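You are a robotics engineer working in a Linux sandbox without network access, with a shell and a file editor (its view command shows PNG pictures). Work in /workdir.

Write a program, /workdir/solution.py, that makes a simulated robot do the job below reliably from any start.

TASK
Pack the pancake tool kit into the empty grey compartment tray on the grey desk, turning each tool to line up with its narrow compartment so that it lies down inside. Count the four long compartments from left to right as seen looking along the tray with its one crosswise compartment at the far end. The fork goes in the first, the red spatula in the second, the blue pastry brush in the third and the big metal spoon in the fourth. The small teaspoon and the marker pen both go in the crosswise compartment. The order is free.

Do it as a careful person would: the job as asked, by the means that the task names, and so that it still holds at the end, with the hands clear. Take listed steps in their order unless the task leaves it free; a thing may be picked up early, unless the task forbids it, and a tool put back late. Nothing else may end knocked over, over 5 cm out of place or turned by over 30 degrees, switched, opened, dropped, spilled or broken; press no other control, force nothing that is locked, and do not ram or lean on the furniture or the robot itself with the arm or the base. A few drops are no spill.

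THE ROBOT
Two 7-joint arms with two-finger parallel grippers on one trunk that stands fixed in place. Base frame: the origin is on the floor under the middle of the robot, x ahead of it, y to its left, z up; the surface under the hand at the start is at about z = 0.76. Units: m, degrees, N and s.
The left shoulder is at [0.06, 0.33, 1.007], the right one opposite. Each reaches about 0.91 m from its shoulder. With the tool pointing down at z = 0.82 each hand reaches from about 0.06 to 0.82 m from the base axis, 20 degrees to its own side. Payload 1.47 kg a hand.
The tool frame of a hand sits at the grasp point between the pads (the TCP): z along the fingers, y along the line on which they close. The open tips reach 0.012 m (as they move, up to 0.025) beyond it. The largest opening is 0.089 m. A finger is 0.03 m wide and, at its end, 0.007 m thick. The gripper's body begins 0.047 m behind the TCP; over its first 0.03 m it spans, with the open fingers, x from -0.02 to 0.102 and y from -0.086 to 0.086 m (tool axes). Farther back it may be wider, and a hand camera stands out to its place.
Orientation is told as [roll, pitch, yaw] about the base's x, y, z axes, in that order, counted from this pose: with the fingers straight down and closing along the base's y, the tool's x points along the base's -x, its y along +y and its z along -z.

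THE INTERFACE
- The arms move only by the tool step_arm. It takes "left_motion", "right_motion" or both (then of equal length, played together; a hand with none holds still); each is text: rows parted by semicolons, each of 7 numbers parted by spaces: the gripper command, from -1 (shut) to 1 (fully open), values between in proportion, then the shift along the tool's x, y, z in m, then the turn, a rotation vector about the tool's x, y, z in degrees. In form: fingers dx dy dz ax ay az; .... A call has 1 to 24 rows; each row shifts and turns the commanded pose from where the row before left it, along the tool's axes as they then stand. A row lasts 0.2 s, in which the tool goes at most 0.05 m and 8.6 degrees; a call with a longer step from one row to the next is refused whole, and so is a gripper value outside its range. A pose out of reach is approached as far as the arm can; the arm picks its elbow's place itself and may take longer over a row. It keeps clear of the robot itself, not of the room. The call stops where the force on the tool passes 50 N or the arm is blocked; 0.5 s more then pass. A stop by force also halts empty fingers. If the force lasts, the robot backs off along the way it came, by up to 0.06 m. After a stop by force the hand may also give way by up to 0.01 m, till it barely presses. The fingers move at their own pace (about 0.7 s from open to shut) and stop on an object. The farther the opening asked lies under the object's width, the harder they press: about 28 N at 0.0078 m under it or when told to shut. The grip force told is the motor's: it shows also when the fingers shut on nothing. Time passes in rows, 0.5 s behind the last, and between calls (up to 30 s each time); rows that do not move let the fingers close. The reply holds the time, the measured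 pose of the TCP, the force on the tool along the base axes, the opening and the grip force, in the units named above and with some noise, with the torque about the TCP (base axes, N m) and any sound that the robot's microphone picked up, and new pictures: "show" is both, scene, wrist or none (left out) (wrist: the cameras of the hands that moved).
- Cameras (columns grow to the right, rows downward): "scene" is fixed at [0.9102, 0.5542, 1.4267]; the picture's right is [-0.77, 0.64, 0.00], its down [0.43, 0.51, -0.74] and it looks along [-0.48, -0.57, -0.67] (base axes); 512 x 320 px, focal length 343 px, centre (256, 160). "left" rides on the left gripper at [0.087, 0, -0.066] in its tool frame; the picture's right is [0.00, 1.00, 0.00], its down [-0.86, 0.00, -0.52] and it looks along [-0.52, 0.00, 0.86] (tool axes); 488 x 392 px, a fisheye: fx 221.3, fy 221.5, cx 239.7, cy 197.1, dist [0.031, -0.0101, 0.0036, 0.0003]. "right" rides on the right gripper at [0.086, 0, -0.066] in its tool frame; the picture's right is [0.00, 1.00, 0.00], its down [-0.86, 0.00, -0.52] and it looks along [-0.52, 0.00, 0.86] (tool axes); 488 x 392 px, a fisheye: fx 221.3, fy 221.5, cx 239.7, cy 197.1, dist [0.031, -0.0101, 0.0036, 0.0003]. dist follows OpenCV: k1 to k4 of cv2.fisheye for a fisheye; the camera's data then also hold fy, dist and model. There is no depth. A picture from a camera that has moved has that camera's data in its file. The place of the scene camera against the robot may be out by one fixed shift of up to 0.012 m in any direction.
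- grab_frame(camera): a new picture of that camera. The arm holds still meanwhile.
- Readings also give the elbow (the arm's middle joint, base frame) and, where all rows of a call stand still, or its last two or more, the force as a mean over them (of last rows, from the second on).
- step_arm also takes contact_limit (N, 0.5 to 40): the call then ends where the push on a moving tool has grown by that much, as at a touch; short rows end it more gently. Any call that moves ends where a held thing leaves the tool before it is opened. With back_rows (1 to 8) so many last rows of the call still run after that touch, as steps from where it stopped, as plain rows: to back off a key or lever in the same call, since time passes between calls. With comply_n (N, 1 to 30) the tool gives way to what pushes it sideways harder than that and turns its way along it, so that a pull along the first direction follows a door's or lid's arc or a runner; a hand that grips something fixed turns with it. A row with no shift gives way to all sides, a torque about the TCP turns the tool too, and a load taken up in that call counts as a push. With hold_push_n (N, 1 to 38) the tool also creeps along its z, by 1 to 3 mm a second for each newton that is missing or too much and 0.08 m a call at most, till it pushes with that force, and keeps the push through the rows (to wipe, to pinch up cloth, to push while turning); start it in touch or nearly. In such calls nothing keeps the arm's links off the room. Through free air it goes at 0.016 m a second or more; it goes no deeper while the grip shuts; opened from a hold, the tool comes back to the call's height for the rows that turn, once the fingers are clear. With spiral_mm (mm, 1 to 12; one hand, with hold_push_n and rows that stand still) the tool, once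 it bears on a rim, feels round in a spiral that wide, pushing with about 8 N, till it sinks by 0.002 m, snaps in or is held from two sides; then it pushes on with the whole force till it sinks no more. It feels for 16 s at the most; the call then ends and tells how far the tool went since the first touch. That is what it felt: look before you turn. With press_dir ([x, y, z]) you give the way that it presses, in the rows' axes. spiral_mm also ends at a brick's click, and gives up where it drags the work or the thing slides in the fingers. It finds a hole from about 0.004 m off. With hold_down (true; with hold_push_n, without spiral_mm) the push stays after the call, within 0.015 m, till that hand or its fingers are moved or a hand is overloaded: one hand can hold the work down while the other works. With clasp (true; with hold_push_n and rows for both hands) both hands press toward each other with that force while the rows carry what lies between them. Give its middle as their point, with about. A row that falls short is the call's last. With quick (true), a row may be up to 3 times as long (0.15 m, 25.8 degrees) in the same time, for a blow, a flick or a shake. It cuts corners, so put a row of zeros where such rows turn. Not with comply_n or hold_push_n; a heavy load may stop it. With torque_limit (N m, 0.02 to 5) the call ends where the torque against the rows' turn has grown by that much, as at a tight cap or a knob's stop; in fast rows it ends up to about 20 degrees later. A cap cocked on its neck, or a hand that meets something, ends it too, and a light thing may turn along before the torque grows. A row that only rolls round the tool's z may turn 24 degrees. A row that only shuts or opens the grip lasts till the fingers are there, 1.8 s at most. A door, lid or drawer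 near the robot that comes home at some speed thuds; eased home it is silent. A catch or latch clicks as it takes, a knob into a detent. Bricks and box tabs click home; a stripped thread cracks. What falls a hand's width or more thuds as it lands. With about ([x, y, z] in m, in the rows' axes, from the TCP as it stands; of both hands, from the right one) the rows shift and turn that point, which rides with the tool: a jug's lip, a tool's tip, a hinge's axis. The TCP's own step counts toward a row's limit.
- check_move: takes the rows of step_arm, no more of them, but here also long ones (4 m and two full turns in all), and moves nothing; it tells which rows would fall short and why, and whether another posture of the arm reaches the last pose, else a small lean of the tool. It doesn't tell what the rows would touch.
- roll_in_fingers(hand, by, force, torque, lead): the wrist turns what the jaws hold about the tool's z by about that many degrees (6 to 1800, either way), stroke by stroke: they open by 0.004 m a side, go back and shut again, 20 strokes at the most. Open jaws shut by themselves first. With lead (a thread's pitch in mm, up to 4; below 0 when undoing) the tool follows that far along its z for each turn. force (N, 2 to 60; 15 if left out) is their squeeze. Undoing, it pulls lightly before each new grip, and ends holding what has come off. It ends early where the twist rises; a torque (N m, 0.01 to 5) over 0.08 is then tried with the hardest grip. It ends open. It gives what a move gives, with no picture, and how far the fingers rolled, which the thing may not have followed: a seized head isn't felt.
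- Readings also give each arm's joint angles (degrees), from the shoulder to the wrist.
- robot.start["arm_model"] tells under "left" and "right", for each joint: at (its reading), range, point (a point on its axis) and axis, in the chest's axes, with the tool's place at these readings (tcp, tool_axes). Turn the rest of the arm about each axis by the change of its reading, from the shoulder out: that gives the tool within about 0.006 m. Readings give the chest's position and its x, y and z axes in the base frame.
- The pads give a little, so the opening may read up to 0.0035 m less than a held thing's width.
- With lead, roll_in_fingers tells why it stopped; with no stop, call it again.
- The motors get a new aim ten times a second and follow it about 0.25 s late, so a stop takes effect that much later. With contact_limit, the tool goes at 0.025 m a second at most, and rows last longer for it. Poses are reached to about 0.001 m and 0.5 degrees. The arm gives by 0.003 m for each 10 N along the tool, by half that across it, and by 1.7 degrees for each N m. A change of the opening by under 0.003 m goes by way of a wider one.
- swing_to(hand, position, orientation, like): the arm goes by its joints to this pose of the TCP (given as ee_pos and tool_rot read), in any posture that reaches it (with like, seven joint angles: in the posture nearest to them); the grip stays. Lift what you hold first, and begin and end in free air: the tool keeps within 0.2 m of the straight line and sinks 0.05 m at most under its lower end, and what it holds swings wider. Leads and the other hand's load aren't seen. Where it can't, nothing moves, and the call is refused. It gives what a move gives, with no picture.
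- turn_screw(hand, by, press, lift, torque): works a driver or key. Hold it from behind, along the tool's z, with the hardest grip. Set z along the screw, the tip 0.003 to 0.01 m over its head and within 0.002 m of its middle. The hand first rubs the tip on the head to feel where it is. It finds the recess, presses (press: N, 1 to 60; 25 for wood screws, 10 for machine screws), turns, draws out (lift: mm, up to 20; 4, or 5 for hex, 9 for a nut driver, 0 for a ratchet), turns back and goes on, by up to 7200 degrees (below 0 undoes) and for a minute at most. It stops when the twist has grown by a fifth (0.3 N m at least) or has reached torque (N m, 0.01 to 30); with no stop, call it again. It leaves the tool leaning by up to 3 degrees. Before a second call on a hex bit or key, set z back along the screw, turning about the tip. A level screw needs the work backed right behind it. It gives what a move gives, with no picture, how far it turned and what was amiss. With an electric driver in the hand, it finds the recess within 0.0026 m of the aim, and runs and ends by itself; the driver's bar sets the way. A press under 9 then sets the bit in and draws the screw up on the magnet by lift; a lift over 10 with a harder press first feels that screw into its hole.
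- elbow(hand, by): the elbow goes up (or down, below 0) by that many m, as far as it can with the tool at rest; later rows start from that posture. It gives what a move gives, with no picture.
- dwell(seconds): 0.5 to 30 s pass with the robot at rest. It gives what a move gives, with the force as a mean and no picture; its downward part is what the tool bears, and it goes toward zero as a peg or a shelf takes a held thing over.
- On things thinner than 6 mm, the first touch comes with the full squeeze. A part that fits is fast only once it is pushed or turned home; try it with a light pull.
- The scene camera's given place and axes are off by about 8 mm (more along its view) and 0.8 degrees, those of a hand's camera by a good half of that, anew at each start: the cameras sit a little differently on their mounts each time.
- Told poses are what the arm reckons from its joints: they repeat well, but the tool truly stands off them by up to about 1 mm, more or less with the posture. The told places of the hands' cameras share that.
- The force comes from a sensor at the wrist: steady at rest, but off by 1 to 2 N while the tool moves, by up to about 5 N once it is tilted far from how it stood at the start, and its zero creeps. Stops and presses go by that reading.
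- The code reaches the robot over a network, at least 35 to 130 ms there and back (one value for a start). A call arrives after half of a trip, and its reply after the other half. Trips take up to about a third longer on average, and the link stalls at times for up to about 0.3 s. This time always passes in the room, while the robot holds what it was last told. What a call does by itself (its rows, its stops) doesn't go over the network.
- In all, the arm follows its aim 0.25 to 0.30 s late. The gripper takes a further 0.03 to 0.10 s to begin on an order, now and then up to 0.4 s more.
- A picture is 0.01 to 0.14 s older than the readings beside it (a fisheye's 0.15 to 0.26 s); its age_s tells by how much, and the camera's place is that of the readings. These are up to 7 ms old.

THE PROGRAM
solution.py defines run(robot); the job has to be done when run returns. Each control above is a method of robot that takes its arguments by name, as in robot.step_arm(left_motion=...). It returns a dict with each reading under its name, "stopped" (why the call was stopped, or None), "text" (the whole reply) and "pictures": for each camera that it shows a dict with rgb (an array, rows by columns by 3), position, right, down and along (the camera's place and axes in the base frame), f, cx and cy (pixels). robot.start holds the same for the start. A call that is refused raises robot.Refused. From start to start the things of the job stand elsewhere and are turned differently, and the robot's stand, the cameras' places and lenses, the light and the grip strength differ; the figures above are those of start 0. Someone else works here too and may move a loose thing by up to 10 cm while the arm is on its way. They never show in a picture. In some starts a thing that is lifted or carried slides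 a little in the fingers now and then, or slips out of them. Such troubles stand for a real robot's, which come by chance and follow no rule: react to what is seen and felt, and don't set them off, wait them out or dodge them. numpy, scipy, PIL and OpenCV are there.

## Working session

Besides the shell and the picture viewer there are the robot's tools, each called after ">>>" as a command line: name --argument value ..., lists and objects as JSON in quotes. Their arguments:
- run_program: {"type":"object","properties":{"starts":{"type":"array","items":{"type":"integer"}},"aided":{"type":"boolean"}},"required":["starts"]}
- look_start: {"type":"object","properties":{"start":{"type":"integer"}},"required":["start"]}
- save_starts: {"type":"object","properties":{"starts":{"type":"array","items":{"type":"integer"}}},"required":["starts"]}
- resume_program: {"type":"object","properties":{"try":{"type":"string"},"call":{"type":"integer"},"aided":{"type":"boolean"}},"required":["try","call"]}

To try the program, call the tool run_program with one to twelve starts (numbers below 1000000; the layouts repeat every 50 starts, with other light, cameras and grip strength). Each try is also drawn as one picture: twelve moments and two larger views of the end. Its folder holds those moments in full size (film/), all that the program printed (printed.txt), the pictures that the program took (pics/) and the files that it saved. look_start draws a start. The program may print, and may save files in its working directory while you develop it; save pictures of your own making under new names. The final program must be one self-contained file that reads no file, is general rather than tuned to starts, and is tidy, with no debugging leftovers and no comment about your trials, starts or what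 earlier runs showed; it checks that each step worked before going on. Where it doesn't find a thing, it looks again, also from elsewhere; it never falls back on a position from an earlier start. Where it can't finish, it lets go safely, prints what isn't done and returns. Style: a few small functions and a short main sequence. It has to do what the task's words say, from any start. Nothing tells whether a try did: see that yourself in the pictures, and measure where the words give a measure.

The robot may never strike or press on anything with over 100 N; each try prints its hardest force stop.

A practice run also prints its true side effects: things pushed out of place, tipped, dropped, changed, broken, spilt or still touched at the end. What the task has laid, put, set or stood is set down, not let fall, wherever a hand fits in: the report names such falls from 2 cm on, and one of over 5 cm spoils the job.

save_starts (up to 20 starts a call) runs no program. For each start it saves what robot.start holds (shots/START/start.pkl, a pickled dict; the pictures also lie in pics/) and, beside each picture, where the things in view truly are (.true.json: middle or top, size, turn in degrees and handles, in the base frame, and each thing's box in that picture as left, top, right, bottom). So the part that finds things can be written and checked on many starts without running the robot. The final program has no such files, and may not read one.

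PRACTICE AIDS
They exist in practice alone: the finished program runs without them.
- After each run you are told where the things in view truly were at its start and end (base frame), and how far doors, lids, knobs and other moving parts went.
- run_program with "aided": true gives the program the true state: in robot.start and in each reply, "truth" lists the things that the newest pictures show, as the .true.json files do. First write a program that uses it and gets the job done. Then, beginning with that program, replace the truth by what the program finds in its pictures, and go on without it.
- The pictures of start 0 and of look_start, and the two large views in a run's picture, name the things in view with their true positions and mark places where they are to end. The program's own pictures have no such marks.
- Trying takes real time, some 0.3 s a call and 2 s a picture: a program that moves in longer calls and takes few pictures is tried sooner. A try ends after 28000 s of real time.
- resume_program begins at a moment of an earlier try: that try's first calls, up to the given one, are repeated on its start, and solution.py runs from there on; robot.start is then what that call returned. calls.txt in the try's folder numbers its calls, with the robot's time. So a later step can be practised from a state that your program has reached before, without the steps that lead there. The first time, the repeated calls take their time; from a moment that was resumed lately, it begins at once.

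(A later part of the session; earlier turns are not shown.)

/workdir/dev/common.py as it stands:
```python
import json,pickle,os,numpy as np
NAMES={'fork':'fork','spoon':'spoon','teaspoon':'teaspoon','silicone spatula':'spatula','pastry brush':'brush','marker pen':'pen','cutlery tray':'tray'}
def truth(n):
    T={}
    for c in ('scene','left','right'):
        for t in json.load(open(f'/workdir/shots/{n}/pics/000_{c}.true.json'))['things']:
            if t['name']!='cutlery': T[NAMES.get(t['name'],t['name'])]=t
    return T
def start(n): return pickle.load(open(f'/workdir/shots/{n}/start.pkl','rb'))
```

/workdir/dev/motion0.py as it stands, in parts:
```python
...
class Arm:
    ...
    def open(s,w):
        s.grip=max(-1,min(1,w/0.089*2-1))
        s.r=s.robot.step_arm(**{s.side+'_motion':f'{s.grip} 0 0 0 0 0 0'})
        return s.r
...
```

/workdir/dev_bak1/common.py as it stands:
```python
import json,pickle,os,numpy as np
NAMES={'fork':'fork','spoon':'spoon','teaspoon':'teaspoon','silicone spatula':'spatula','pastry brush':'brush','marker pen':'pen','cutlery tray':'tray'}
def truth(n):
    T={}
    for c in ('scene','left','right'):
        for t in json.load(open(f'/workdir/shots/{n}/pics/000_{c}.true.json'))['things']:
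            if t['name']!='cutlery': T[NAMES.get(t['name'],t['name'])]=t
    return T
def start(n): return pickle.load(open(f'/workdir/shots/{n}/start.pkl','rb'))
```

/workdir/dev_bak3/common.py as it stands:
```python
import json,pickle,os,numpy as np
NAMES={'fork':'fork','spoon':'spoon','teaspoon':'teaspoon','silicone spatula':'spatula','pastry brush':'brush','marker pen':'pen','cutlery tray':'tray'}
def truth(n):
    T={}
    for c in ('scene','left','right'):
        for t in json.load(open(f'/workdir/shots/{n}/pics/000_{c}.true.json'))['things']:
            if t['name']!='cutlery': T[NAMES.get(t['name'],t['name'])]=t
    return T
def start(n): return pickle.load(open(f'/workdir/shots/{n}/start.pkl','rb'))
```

```bash
cd /workdir && python - <<'E'
from PIL import Image
def sheet(run,names,out,cols=2):
    ims=[Image.open(f'runs/{run}/pics/{n}.png') for n in names]
    W,H=ims[0].size; S=Image.new('RGB',(W*cols,H*((len(ims)+cols-1)//cols)))
    for k,i in enumerate(ims): S.paste(i,(k%cols*W,k//cols*H))
    S.save(out)
sheet('022_start247',['059_right','061_right','071_right','073_right'],'/tmp/a.png')
sheet('022_start246',['090_right','092_right','100_right','102_right','105_right','107_right'],'/tmp/b.png',3)
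E
grep -h -B6 -A6 "left the tool" runs/0{10,11,12,13,14,15,17,18}*/dev.txt 2>/dev/null | cut -c1-190 | head -150
```

```text
 328.5    STOP hover spoon stopped in row 15 (right hand): the force on the tool changed by as much as was asked; the
 328.5   laid short 1 1 -1 walls [93. 23.] [93. 27.]
 336.1 inspect #30 big spoon r err 1 0 5 yaw -1.2 slope 0 tilt 14 z [0.759, 0.787] [('spoon', 0.31), ('spoon', 0.3), ('spoon', 0.27)] PACKED
 352.4 inspect #32 red spatula l err -0 -1 0 yaw -0.7 [('atula', 0.74), ('atula', 0.74)] 
 352.4 plan red spatula left cost 8 x 0.0 depth 7.0 open 32 pick 165 0 0 place 90 0 0 
 366.1   grasped w 0.0164
 373.9    STOP hover silicone spatula stopped in row 8 (left hand): the held thing left the tool; the commanded pose is now the 
 373.9  SETBACK carry Setback('it slipped out of the fingers')
 380.2 inspect #35 red spatula l err 1 -2 1 yaw -0.1 [('atula', 0.75), ('atula', 0.74), ('atula', 0.73)] PACKED
 394.2 inspect #37 pastry brush l err -1 -1 0 yaw -0.4 [('brush', 0.68), ('brush', 0.68)] 
 394.2 plan pastry brush left cost 8 x -0.012 depth 6.0 open 33 pick 108 0 0 place 90 0 0 
 408.6   grasped w 0.0192
 417.5    STOP hover pastry brush stopped in row 16 (left hand): the force on the tool changed by as much as was asked; the 
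--
 116.3 inspect #10 fork r err 2 1 0 yaw -1.0 [('fork', 0.36), ('fork', 0.36), ('fork', 0.33)] 
 126.4 inspect #12 fork r err 3 -0 0 yaw 0.2 [('fork', 0.32), ('fork', 0.32), ('fork', 0.31)] 
 126.4 plan fork right cost 14 x -0.01 depth 8.0 open 24 pick -130 0 0 place -90 0 0 
 141.6   grasped w 0.0085
 150.8    STOP hover fork stopped in row 15 (right hand): the force on the tool changed by as much as was asked; the
 150.8  SETBACK carry Setback('it slipped out of the fingers')
 151.9    STOP  stopped in row 3 (right hand): the held thing left the tool; the commanded pose is now the
 156.1 inspect #15 fork r err 6 0 0 yaw -0.1 [('fork', 0.39), ('fork', 0.39), ('fork', 0.33)] PACKED
 172.5 inspect #17 teaspoon r err -1 -1 0 yaw -0.5 [('spoon', 0.32), ('spoon', 0.27)] 
 172.5 plan teaspoon right cost 9 x 0.0 depth 8.3 open 23 pick -169 0 0 place 175 0 0 
 187.8   grasped w 0.0067
 198.5    STOP hover teaspoon stopped in row 17 (right hand): the force on the tool changed by as much as was asked; the
 198.5   laid short 1 -0 0 walls [61. 29.] [62. 30.]
--
 367.9   laid short -1 -0 -0 walls [98.  0.] [98.  0.]
 381.8 inspect #35 pastry brush r err 3 -1 0 yaw -0.2 [('atula', 0.67), ('brush', 0.66), ('brush', 0.66)] PACKED
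 403.2 inspect #37 marker pen l err 3 1 0 yaw -0.1 [('r pen', 0.68), ('r pen', 0.68)] 
 403.2 plan marker pen left cost 61 x 0.0 depth 3.3 open 23 pick 70 -5 -14 place 175 0 0 
 421.6   grasped w 0.0168
 427.1    MOVED hover marker pen teaspoon [0.632, 0.094, 0.771] -4.0 -> [0.632, 0.098, 0.771] -7.0
 427.1    STOP hover marker pen stopped in row 17 (left hand): the held thing left the tool; the commanded pose is now the
 427.1  SETBACK carry Setback('stopped in row 17 (left hand): the held thing left the tool; the commanded pose is now the measured one')
 433.2 inspect #39 marker pen l err -1 0 4 yaw 0.1 slope 0 tilt 54 z [0.76, 0.788] [('r pen', 0.51), ('r pen', 0.5), ('r pen', 0.5)] PACKED
 452.9 inspect #41 marker pen l err -0 -0 4 yaw 0.2 slope 0 tilt 54 z [0.76, 0.788] [('brush', 0.61), ('brush', 0.6), ('brush', 0.58)] PACKED
 471.3    swing left 5 32 46 92 -25 66 -33 -> 31 25 12 93 -6 63 -45 1.6
 473.3 inspect #43 fork l err -1 1 0 yaw -1.9 [('spoon', 0.38), ('spoon', 0.37), ('spoon', 0.36)] PACKED
 496.9 inspect #45 teaspoon r None [('spoon', 0.33), ('spoon', 0.3), ('spoon', 0.3)] 
 526.1 sweep fork err 3 2 0 yaw -0.5 | spoon err -17 -1 3 yaw 4.9 slope 0 tilt 13 z [0.761, 0.782] BAD | spoon err 6 1 0 yaw 4.9 | atula err 2 -2 0 yaw -0.1 | brush err 1 -1 0 yaw 0.4 | r pe
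--
  24.9 survey left tray err -1 -0 0 yaw 0.1 | for err 46 -330 19 yaw -91.8 slope -26 tilt 0 z [0.76, 0.782] BAD | tea None | big None | red err 1 -0 0 yaw -0.5 | pas err -1 0 0 yaw -0.1 | ma
  56.8    swing left 83 -2 -65 109 -2 72 109 -> 46 -1 -29 109 -1 71 108 2.2
  78.5 survey right tray err -1 -2 0 yaw 0.3 | for err 3 -1 0 yaw 2.1 | tea err -4 1 0 yaw -0.4 | big err -1 3 0 yaw -1.5 | red err 1 -0 0 yaw -0.5 | pas err -1 0 0 yaw -0.1 | mar err 2 1 0 
 111.2 inspect #8 fork r err 2 -0 0 yaw -0.7 [0.36] [('tea', 0.12)] 
 111.2 plan fork right cost 12 x -0.01 depth 8.0 open 24 pick -169 0 0 place -177 0 0 
 131.1   grasped w 0.0085
 140.2    STOP hover fork stopped in row 8 (right hand): the held thing left the tool; the commanded pose is now the
 140.2  SETBACK carry Setback('it slipped out of the fingers')
 141.9  SETBACK inspect AttributeError("'numpy.ndarray' object has no attribute 'pose'")
 141.9 Traceback (most recent call last):
  File "solution.py", line 1035, in run
    try: _run(L)
         ~~~~^^^
--
 564.2   grasped w 0.0193
 575.6 inspect #49 pastry brush l err -1 -2 10 yaw -0.3 slope 0 tilt 58 z [0.754, 0.82] [0.42] [] 
 575.6  SETBACK plan Impasse('the fingers cannot get at it')
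 593.6 inspect #51 marker pen l err -1 2 0 yaw -0.2 [0.7] [] 
 593.6 plan marker pen left cost 10 x 0.0 depth 8.0 open 33 pick 180 0 0 place 93 0 0 
 608.8   grasped w 0.0168
 619.9    STOP survey stopped in row 8 (left hand): the held thing left the tool; the commanded pose is now the 
 619.9    TEXT ['heard: thud']
 619.9  SETBACK survey Setback('stopped in row 8 (left hand): the held thing left the tool; the commanded pose is now the measured one')
 625.9 UNSURE #55 marker pen l err -4 -1 4 yaw -0.6 slope 0 tilt 26 z [0.756, 0.781] [0.47] [] 
 643.0 inspect #57 marker pen l err -1 -1 4 yaw 0.1 slope 0 tilt 26 z [0.756, 0.781] [0.54] [] 
 643.0 plan marker pen left cost 8 x 0.0 depth 8.0 open 33 pick 61 0 0 place 93 0 0 
 661.5   grasped w 0.0168
 666.3    MOVED hover marker pen fork [0.441, -0.174, 0.775] 4.0 -> [0.441, -0.179, 0.775] 3.0
 666.3    MOVED hover marker pen silicone spatula [0.445, -0.093, 0.77] 8.0 -> [0.446, -0.099, 0.77] 8.0
--
 438.9    STOP hover spoon stopped in row 17 (right hand): the force on the tool changed by as much as was asked; the
 438.9   laid short 0 1 -0 walls [90.  0.] [91.  0.]
 446.2 inspect #43 big spoon r err 1 4 0 yaw 3.3 [0.28] [('tea', 0.28)] PACKED
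 466.4 inspect #45 red spatula l err 1 -0 0 yaw -0.3 [0.71] [('pas', 0.02)] 
 466.4 plan red spatula right cost 11 x 0.0 depth 7.0 open 32 pick 176 0 0 place -90 0 0 
 491.6   grasped w 0.0164
 496.2    STOP hover silicone spatula stopped in row 12 (right hand): the held thing left the tool; the commanded pose is now th
 496.2  SETBACK carry Setback('stopped in row 12 (right hand): the held thing left the tool; the commanded pose is now the measured one')
 500.5    swing right -11 27 60 106 -26 62 -3 -> 28 16 14 107 -5 58 -18 1.7
 505.1 UNSURE #47 red spatula r err -5 1 57 yaw -1.0 slope -27 tilt 26 z [0.756, 0.888] [0.68] [('pas', 0.16)] 
 525.4 inspect #49 red spatula r err -4 -0 62 yaw -0.8 slope -26 tilt 26 z [0.756, 0.888] [0.71] [('mar', 0.13)] 
 525.4 plan red spatula right cost 14 x -0.015 depth 7.0 open 32 pick -123 -22 14 place -90 0 0 
 541.2    TEXT ['right hand out of reach, approached as far as the arm can: row 6 (row 6: the arm is stretched; short by 0.003 m and 1.0 degrees)']
 547.4   grasped w 0.0168
--
 192.3   laid short -0 -0 0 walls [55. 28.] [56. 29.]
 203.9    swing left 51 -51 -52 132 -38 87 34 -> 3 -28 -21 135 -10 72 8 1.8
 210.3 inspect #16 teaspoon l err 1 2 0 yaw -1.3 [0.28] [('for', 0.22)] PACKED
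 235.3 inspect #18 big spoon r err 0 1 0 yaw 0.0 [0.39] [('for', 0.24)] 
 235.3 plan big spoon right cost 16 x 0.005 depth 8.3 open 24 pick 174 -1 -12 place -177 1 -12 
 249.8   grasped w 0.0076
 254.3    STOP hover spoon stopped in row 11 (right hand): the held thing left the tool; the commanded pose is now th
 254.3    TEXT ['heard: thud']
 254.3  SETBACK carry Setback('stopped in row 11 (right hand): the held thing left the tool; the commanded pose is now the measured one')
 260.5 UNSURE #20 big spoon r None [] [('big', 0.26)] 
 285.1 sweep for err 5 -2 0 yaw -0.1 | tea err 1 2 0 yaw -1.3 | big None | red err 1 -0 0 yaw -0.4 | pas err -3 1 0 yaw 0.4 | mar err 2 1 0 yaw -0.3
 337.2 survey left tray err -1 -0 0 yaw 0.1 | for err 3 -1 0 yaw -0.3 | tea err -0 0 0 yaw -1.5 | big None | red err 1 -0 0 yaw -0.4 | pas err -3 1 0 yaw 0.4 | mar err 2 1 0 yaw -0.3
 367.6    swing left 85 -8 -64 110 -7 74 112 -> 25 -4 -8 110 -0 74 107 2.2
 388.4    swing right 38 48 -50 53 38 79 -1 -> 20 40 -10 54 7 74 11 1.7
 392.8 survey right tray err -1 -2 0 yaw 0.4 | for err 6 -1 0 yaw -0.0 | tea err 0 3 0 yaw -1.3 | big err -0 0 0 yaw 0.5 | red err 1 -0 0 yaw -0.4 | pas err -3 1 0 yaw 0.4 | mar err 2 1 0 ya
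--
 119.4    MOVED grasp fork fork [0.268, -0.086, 0.771] -93.0 -> [0.267, -0.149, 0.771] -92.0
 123.7   grasped w 0.0103
 136.3 UNSURE #10 fork r err -1 -1 0 yaw 1.8 [0.3] [('tea', 0.15)] 
 148.3 inspect #12 fork r err -0 -0 0 yaw -0.5 [0.31] [('tea', 0.14)] 
 148.3 plan fork right cost 11 x -0.01 depth 8.0 open 24 pick -172 0 0 place 172 0 0 
 162.5   grasped w 0.0084
 164.5    STOP hover fork stopped in row 5 (right hand): the held thing left the tool; the commanded pose is now the
 174.5 UNSURE #14 fork r err -0 0 0 yaw -1.1 [0.33] [('big', 0.13)] 
 186.4 inspect #16 fork r err 1 1 0 yaw -0.8 [0.32] [('tea', 0.17)] 
 186.4 plan fork right cost 14 x -0.01 depth 6.5 open 24 pick -173 1 -6 place 172 -1 -6 
 200.1    STOP grasp fork stopped in row 14 (right hand): the force on the tool changed by as much as was asked; the
 201.1   grasped w 0.0084
 212.3 inspect #18 fork r err 1 -0 0 yaw -0.7 [0.34] [('big', 0.16)] PACKED
--
 593.1 inspect #50 fork r err -2 -1 0 yaw 1.0 [0.32] [('tea', 0.23)] PACKED
 617.4 inspect #52 teaspoon l err 2 -1 0 yaw -0.1 [0.39] [('big', 0.32)] PACKED
 639.5 inspect #54 big spoon l err 1 -1 4 yaw -0.1 slope -1 tilt 4 z [0.763, 0.783] [0.32] [('for', 0.26)] PACKED
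 655.8 inspect #56 red spatula l err -1 -0 0 yaw -0.5 [0.69] [('pas', 0.11)] PACKED
 675.5 inspect #58 pastry brush l err -1 1 5 yaw 0.5 [0.57] [] 
 675.5 plan pastry brush left cost 22 x -0.012 depth 5.5 open 33 pick 125 -0 -0 place 90 0 0 
 699.3    STOP grasp pastry brush stopped in row 1 (left hand): the held thing left the tool; the commanded pose is now the 
 700.5  SETBACK grasp Setback('the fingers did not close on its handle')
 706.5 inspect #60 pastry brush l err -1 0 2 yaw -0.5 slope -2 tilt 1 z [0.806, 0.818] [0.58] [('red', 0.08)] 
 706.5 plan pastry brush left cost -15 x -0.06 depth 0.0 open 0 pick 122 2 1 place 122 2 1 DRAG -17 -11
 732.5 inspect #62 pastry brush l err -1 0 4 yaw -0.3 [0.57] [('red', 0.09)] 
 732.5 plan pastry brush left cost 24 x -0.012 depth 5.5 open 33 pick 123 -0 0 place 90 0 0 
 752.5   grasped w 0.0192
--
 107.4 plan fork right cost 6 x -0.01 depth 8.0 open 24 pick -101 0 0 place -90 0 0 
 121.2   grasped w 0.0083
 132.1 UNSURE #10 fork r err -2 -0 29 yaw -0.2 slope -19 tilt 18 z [0.754, 0.834] [0.4] [('tea', 0.25)] 
 145.0 inspect #12 fork r err -2 -0 30 yaw 0.1 slope -19 tilt 18 z [0.754, 0.834] [0.46] [('tea', 0.26)] 
 145.0 plan fork right cost 13 x -0.01 depth 12.0 open 24 pick -82 -19 -2 place -90 0 0 
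 161.1   grasped w 0.0083
 166.0    STOP hover fork stopped in row 1 (right hand): the held thing left the tool; the commanded pose is now the
 166.0  SETBACK carry Setback('it slipped out of the fingers')
 171.6 UNSURE #15 fork r err -0 1 0 yaw 0.1 [0.37] [('tea', 0.21)] PACKED
 181.2 inspect #17 fork r err 1 0 0 yaw -0.3 [0.32] [('tea', 0.18)] PACKED
 193.7 inspect #19 teaspoon r err -0 1 0 yaw -0.2 [0.33] [('big', 0.25)] 
 193.7 plan teaspoon right cost 13 x 0.0 depth 8.3 open 23 pick 146 0 0 place 175 0 0 
 206.6   grasped w 0.0068
 210.2    STOP hover teaspoon stopped in row 8 (right hand): the held thing left the tool; the commanded pose is now the
 210.2  SETBACK carry Setback('stopped in row 8 (right hand): the held thing left the tool; the commanded pose is now the measured one')
 216.2 UNSURE #21 teaspoon r None [] [('tea', 0.21)] 
 237.5 sweep for err 1 0 0 yaw -0.3 | tea err -4 1 3 yaw 6.0 slope 0 tilt 13 z [0.757, 0.778] | big err -0 1 0 yaw -0.9 | red err -1 0 0 yaw -0.6 | pas err -1 -1 0 yaw 1.0 | mar err 1 1 0 ya
 259.4    swing right 50 12 -50 112 11 61 2 -> 4 8 -0 112 -0 60 10 1.8
```

View /tmp/a.png

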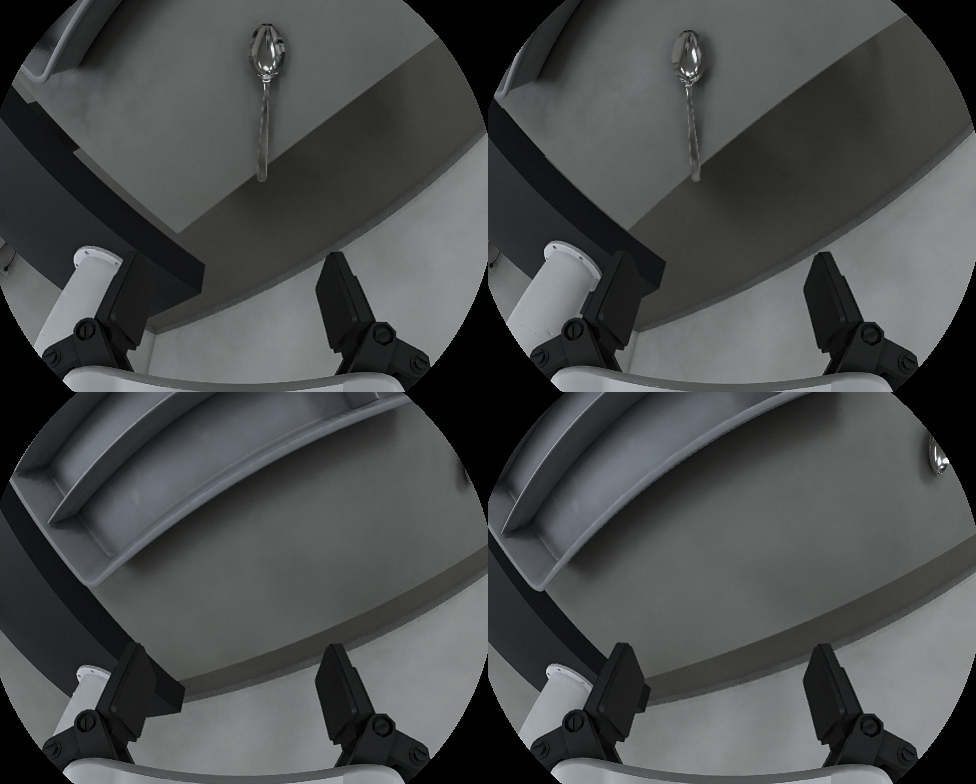

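View /tmp/b.png

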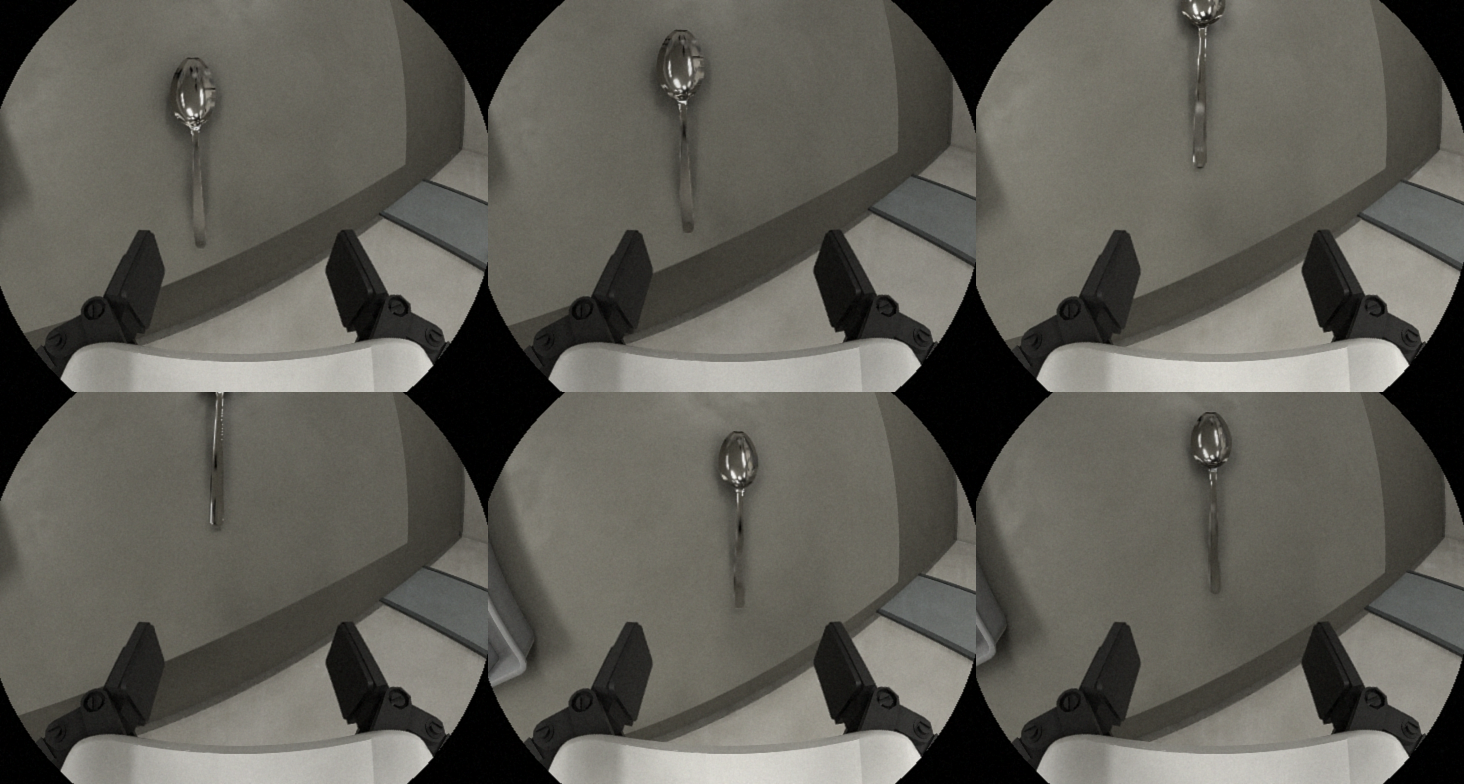

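```bash
cd /workdir && grep -h "pictures .* real" runs/01[4-9]*/dev.txt runs/020*/dev.txt | tail -20; python - <<'E'
import re,glob,numpy as np
for f in sorted(glob.glob('/workdir/runs/*/dev.txt')):
    for l in open(f):
        m=re.search(r'MOVED (.*?) (\[.*?\]) (\S+) -> (\[.*?\]) (\S+)',l)
        if m:
            a,b=np.array(eval(m[2])),np.array(eval(m[4]))
            if np.linalg.norm(a-b)>.025: print(f.split('/')[-2],l.strip()[:150],round(np.linalg.norm(a-b),3))
E
sed -n 1,60p dev/off.py; nproc
```

```text
 895.5 pictures 86 real 1974 cpu 445
2784.1 pictures 235 real 5274 cpu 1670
1016.2 pictures 101 real 2122 cpu 521
1095.3 pictures 106 real 2274 cpu 566
1640.7 pictures 150 real 2985 cpu 1104
1119.7 pictures 105 real 1962 cpu 658
 757.0 pictures 68 real 1360 cpu 430
 706.9 pictures 62 real 2940 cpu 426
 888.5 pictures 79 real 3368 cpu 530
 800.8 pictures 71 real 3176 cpu 477
 707.0 pictures 62 real 2967 cpu 445
 757.7 pictures 66 real 3023 cpu 472
 756.7 pictures 66 real 3073 cpu 471
 789.2 pictures 69 real 3086 cpu 481
 799.6 pictures 66 real 3199 cpu 476
 737.7 pictures 62 real 3050 cpu 434
 943.7 pictures 85 real 3342 cpu 557
 805.4 pictures 70 real 3167 cpu 484
1467.4 pictures 139 real 4325 cpu 834
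1202.2 pictures 65 real 1314 cpu 467
008_start0 154.1    MOVED grasp teaspoon teaspoon [0.497, -0.296, 0.767] 30.0 -> [0.586, -0.288, 0.767] 28.0 0.089
008_start1 118.8    MOVED grasp fork fork [0.283, -0.136, 0.771] -77.0 -> [0.319, -0.175, 0.771] -76.0 0.053
010_start31 146.3    MOVED grasp teaspoon teaspoon [0.44, -0.355, 0.767] -178.0 -> [0.421, -0.304, 0.767] 178.0 0.054
010_start44 104.0    MOVED grasp fork fork [0.594, -0.282, 0.771] -135.0 -> [0.673, -0.259, 0.771] -131.0 0.082
010_start5 282.5    MOVED grasp silicone spatula silicone spatula [0.5, 0.25, 0.766] 0.0 -> [0.6, 0.236, 0.766] 1.0 0.101
010_start9 241.7    MOVED hover spoon fork [0.478, -0.08, 0.775] -90.0 -> [0.441, -0.068, 0.775] -98.0 0.039
010_start9 241.7    MOVED hover spoon cutlery tray [0.58, -0.05, 0.785] 0.0 -> [0.547, -0.052, 0.785] -8.0 0.033
012_start10 116.3    MOVED grasp fork fork [0.35, -0.26, 0.771] 0.0 -> [0.428, -0.238, 0.771] 1.0 0.081
012_start13 119.4    MOVED grasp fork fork [0.268, -0.086, 0.771] -93.0 -> [0.267, -0.149, 0.771] -92.0 0.063
012_start13 667.1    MOVED hover pastry brush silicone spatula [0.484, 0.247, 0.793] -169.0 -> [0.487, 0.25, 0.766] 170.0 0.027
012_start22 537.9    MOVED hover marker pen pastry brush [0.448, 0.037, 0.798] -94.0 -> [0.448, 0.051, 0.844] -94.0 0.048
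012_start22 540.0    MOVED hover marker pen pastry brush [0.448, 0.051, 0.844] -94.0 -> [0.45, 0.082, 0.855] -95.0 0.033
012_start22 543.2    MOVED hover pastry brush pastry brush [0.45, 0.08, 0.851] -93.0 -> [0.46, 0.056, 0.812] -76.0 0.047
012_start22 617.1    MOVED hover marker pen pastry brush [0.46, 0.055, 0.812] -76.0 -> [0.468, 0.082, 0.839] -60.0 0.039
012_start22 618.2    MOVED hover marker pen pastry brush [0.468, 0.082, 0.839] -60.0 -> [0.496, 0.098, 0.819] -19.0 0.038
012_start46 451.0    MOVED hover silicone spatula fork [0.428, -0.032, 0.775] -90.0 -> [0.32, -0.252, 0.775] -98.0 0.245
012_start46 451.0    MOVED hover silicone spatula spoon [0.631, -0.035, 0.773] 102.0 -> [0.521, -0.284, 0.773] 94.0 0.272
012_start46 451.0    MOVED hover silicone spatula teaspoon [0.58, 0.149, 0.771] -4.0 -> [0.497, -0.096, 0.771] -12.0 0.259
012_start46 451.0    MOVED hover silicone spatula cutlery tray [0.529, 0.0, 0.785] 0.0 -> [0.425, -0.234, 0.785] -8.0 0.256
015_start16 121.6    MOVED  fork [0.367, -0.029, 0.771] -95.0 -> [0.384, 0.061, 0.771] -94.0 0.092
015_start16 125.2    MOVED grasp fork fork [0.384, 0.061, 0.771] -94.0 -> [0.382, 0.058, 0.806] -92.0 0.035
015_start16 129.3    MOVED  fork [0.386, 0.056, 0.806] -93.0 -> [0.388, 0.072, 0.771] -94.0 0.039
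015_start23 371.2    MOVED hover teaspoon spoon [0.747, -0.254, 0.769] 10.0 -> [0.689, -0.243, 0.769] 9.0 0.059
015_start24 244.1    MOVED grasp spoon spoon [0.839, -0.347, 0.769] 141.0 -> [0.877, -0.304, 0.769] 143.0 0.057
015_start27 289.3    MOVED grasp teaspoon teaspoon [0.498, -0.232, 0.767] -52.0 -> [0.571, -0.283, 0.767] -52.0 0.089
017_start79 351.9    MOVED grasp pastry brush pastry brush [0.402, 0.239, 0.766] -180.0 -> [0.465, 0.246, 0.766] 179.0 0.063
017_start80 485.2    MOVED grasp pastry brush pastry brush [0.315, 0.224, 0.766] -101.0 -> [0.345, 0.157, 0.766] -100.0 0.073
018_start103 258.2    MOVED  spoon [0.831, -0.06, 0.769] 164.0 -> [0.858, -0.139, 0.769] 167.0 0.083
018_start104 378.5    MOVED grasp pastry brush pastry brush [0.45, 0.21, 0.766] 0.0 -> [0.548, 0.214, 0.766] -1.0 0.098
018_start117 238.6    MOVED  spoon [0.661, -0.267, 0.769] 30.0 -> [0.71, -0.289, 0.769] 28.0 0.054
018_start90 373.4    MOVED grasp pastry brush pastry brush [0.536, 0.222, 0.766] -178.0 -> [0.592, 0.251, 0.766] -177.0 0.063
018_start97 195.0    MOVED grasp teaspoon teaspoon [0.412, -0.305, 0.767] 49.0 -> [0.474, -0.261, 0.768] 46.0 0.076
018_start98 362.5    MOVED  silicone spatula [0.45, 0.35, 0.766] 0.0 -> [0.473, 0.4, 0.766] 0.0 0.055
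import sys,time,re; sys.path.insert(0,'/workdir/dev')
from common import *
exec(open('/workdir/dev/p1_models.py').read()+open('/workdir/dev/p2_vision.py').read())
np.set_printoptions(precision=1,suppress=True,linewidth=190)
KEY={'red spatula':'silicone spatula','pastry brush':'pastry brush','fork':'fork','big spoon':'spoon','teaspoon':'teaspoon','marker pen':'marker pen'}
SH={'red spatula':'spat','pastry brush':'brush','fork':'fork','big spoon':'spoon','teaspoon':'tea','marker pen':'pen'}
BY={KEY[t.name]:t for t in TOOLS}
class FakeArm:
    def __init__(s,side): s.side=side; s.mount=np.zeros(6); s.load=[]
    def set(s,r): s.reply=r; return s
    def read(s,k): return s.reply[s.side+'_'+k]
    @property
    def pose(s):
        p=frame(s.read('ee_pos')); p[:3,:3]=Rotation.from_euler('xyz',s.read('tool_rot'),degrees=True).as_matrix(); return p@DOWN
def tpose(t): return frame((*t['centre'][:2],t['foot_top_z'][0]),t['yaw'])
def err(p,t):
    if p is None: return None
    return np.r_[within(tpose(t),p[:3,3])*1000,(bearing(p[:3,0])-t['yaw']+180)%360-180]
def good(p,t):
    e=err(p,t); return abs(e[0])<15 and abs(e[1])<8 and abs(e[3])<10
def report(found,T):
    found={t:s.pose for t,s in found.items()}
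    o=''
    for tool in TOOLS:
        k=KEY[tool.name]
        G=[g for g in find_tools.last if g[2] is tool]
        a=max([g[0] for g in G if good(g[1],T[k])],default=0);b=max([g[0] for g in G if not good(g[1],T[k])],default=0)
        e=err(found.get(tool),T[k])
        if e is None and a<.15: continue
        o+=f" {SH[tool.name]} {100*a:.0f}/{100*b:.0f} "+('-' if e is None else ' '.join(f'{round(v)}' for v in e)+(f' p{np.degrees(np.arcsin(found[tool][2,0])):.0f}' if abs(found[tool][2,0])>1e-6 else '')+(' BAD' if not good(found[tool],T[k]) else ''))+' |'
    return o
class Run:
    def __init__(s,name):
        s.D=pickle.load(open(f'/workdir/runs/{name}/log.pkl','rb')); s.A={k:FakeArm(k) for k in ('left','right')}; s.name=name
        for k in s.A:
            ids=[i for i,d in enumerate(s.D) if d[0]==k and d[3].startswith('survey')][:4+(name>'016')]
            s.tray=find_tray(s.views(ids)); s.t0=tpose(s.D[ids[0]][4]['cutlery tray'])
    def views(s,ids): return [View(s.D[i][2],s.A[s.D[i][0]].set(s.D[i][1])) for i in ids]
    def tray_at(s,i): return tpose(s.D[i][4]['cutlery tray'])@np.linalg.inv(s.t0)@s.tray
    def groups(s,pat):
        for (side,tag),g in itertools.groupby(range(len(s.D)),lambda i:((s.D[i][0],s.D[i][6] if len(s.D[i])>6 else 0),s.D[i][3])):
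            g=list(g)
            if re.search(pat,f'#{g[0]} {tag}'): yield tag,g
def draw(view,items,scale=2):
    im=view.picture['rgb'][:300,:,::-1]; im=np.clip(im*(125/np.median(im[20:200,100:390])),0,255).astype(np.uint8)
    im=cv2.resize(im,None,fx=scale,fy=scale,interpolation=cv2.INTER_CUBIC)
    for tool,pose,col in items:
        for side in view.pixels(apply(pose,tool.sides(np.linspace(-tool.end,tool.end,70)))):
            for p in side: cv2.circle(im,tuple(int(v) for v in np.round((p+.5)*scale-.5)),1 if scale>2 else 0,col,-1)
    return im
def tile(ims,n,f='/tmp/m0.png'):
    while len(ims)%n: ims.append(ims[0]*0)
    cv2.imwrite(f,np.vstack([np.hstack(ims[i:i+n]) for i in range(0,len(ims),n)]))
2
```

```bash
cd /workdir && python - <<'E'
import json,numpy as np,cv2
def back(f,px,z=.76):
    d=json.load(open(f)); K=np.array([[d['f'],0,d['cx']],[0,d['fy'],d['cy']],[0,0,1]])
    u=cv2.fisheye.undistortPoints(np.float64(px).reshape(-1,1,2),K,np.float64(d['dist'])).reshape(-1,2)
    r=np.c_[u,np.ones(len(u))]@np.array([d['right'],d['down'],d['along']]); p=np.array(d['position'])
    return np.round(p+r*((z-p[2])/r[:,2:]),3)
print(back('runs/022_start247/pics/059_right.json',[(178,233),(75,152),(440,42),(260,172)]))
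print(back('runs/022_start246/pics/090_right.json',[(406,165),(395,30),(200,262)]))
E
grep -n "#DEV" dev/p[1-5]_{models,vision,motion,plan,job}.py 2>/dev/null; cat dev/ed.py
```

```text
[[ 0.243 -0.351  0.76 ]
 [ 0.231 -0.196  0.76 ]
 [ 0.62  -0.356  0.76 ]
 [ 0.366 -0.353  0.76 ]]
[[ 1.265 -0.348  0.76 ]
 [ 1.256 -0.085  0.76 ]
 [ 0.838 -0.332  0.76 ]]
dev/p2_vision.py:180:    fit_tray.last = found[:2], visible[:2]  #DEV
dev/p2_vision.py:241:    likeness.last = np.array(cues)[:, 0]  #DEV
dev/p2_vision.py:313:                find_tools.last.append((score, pose, tool, likeness.last, flat))  #DEV
dev/p2_vision.py:322:    find_tools.last = []  #DEV
def sub(f,a,b):
    s=open(f).read(); assert s.count(a)>=1,(f,a); open(f,'w').write(s.replace(a,b))
def between(f,a,b,new):
    s=open(f).read(); i=s.index(a); j=s.index(b,i); open(f,'w').write(s[:i]+new+s[j:])
```

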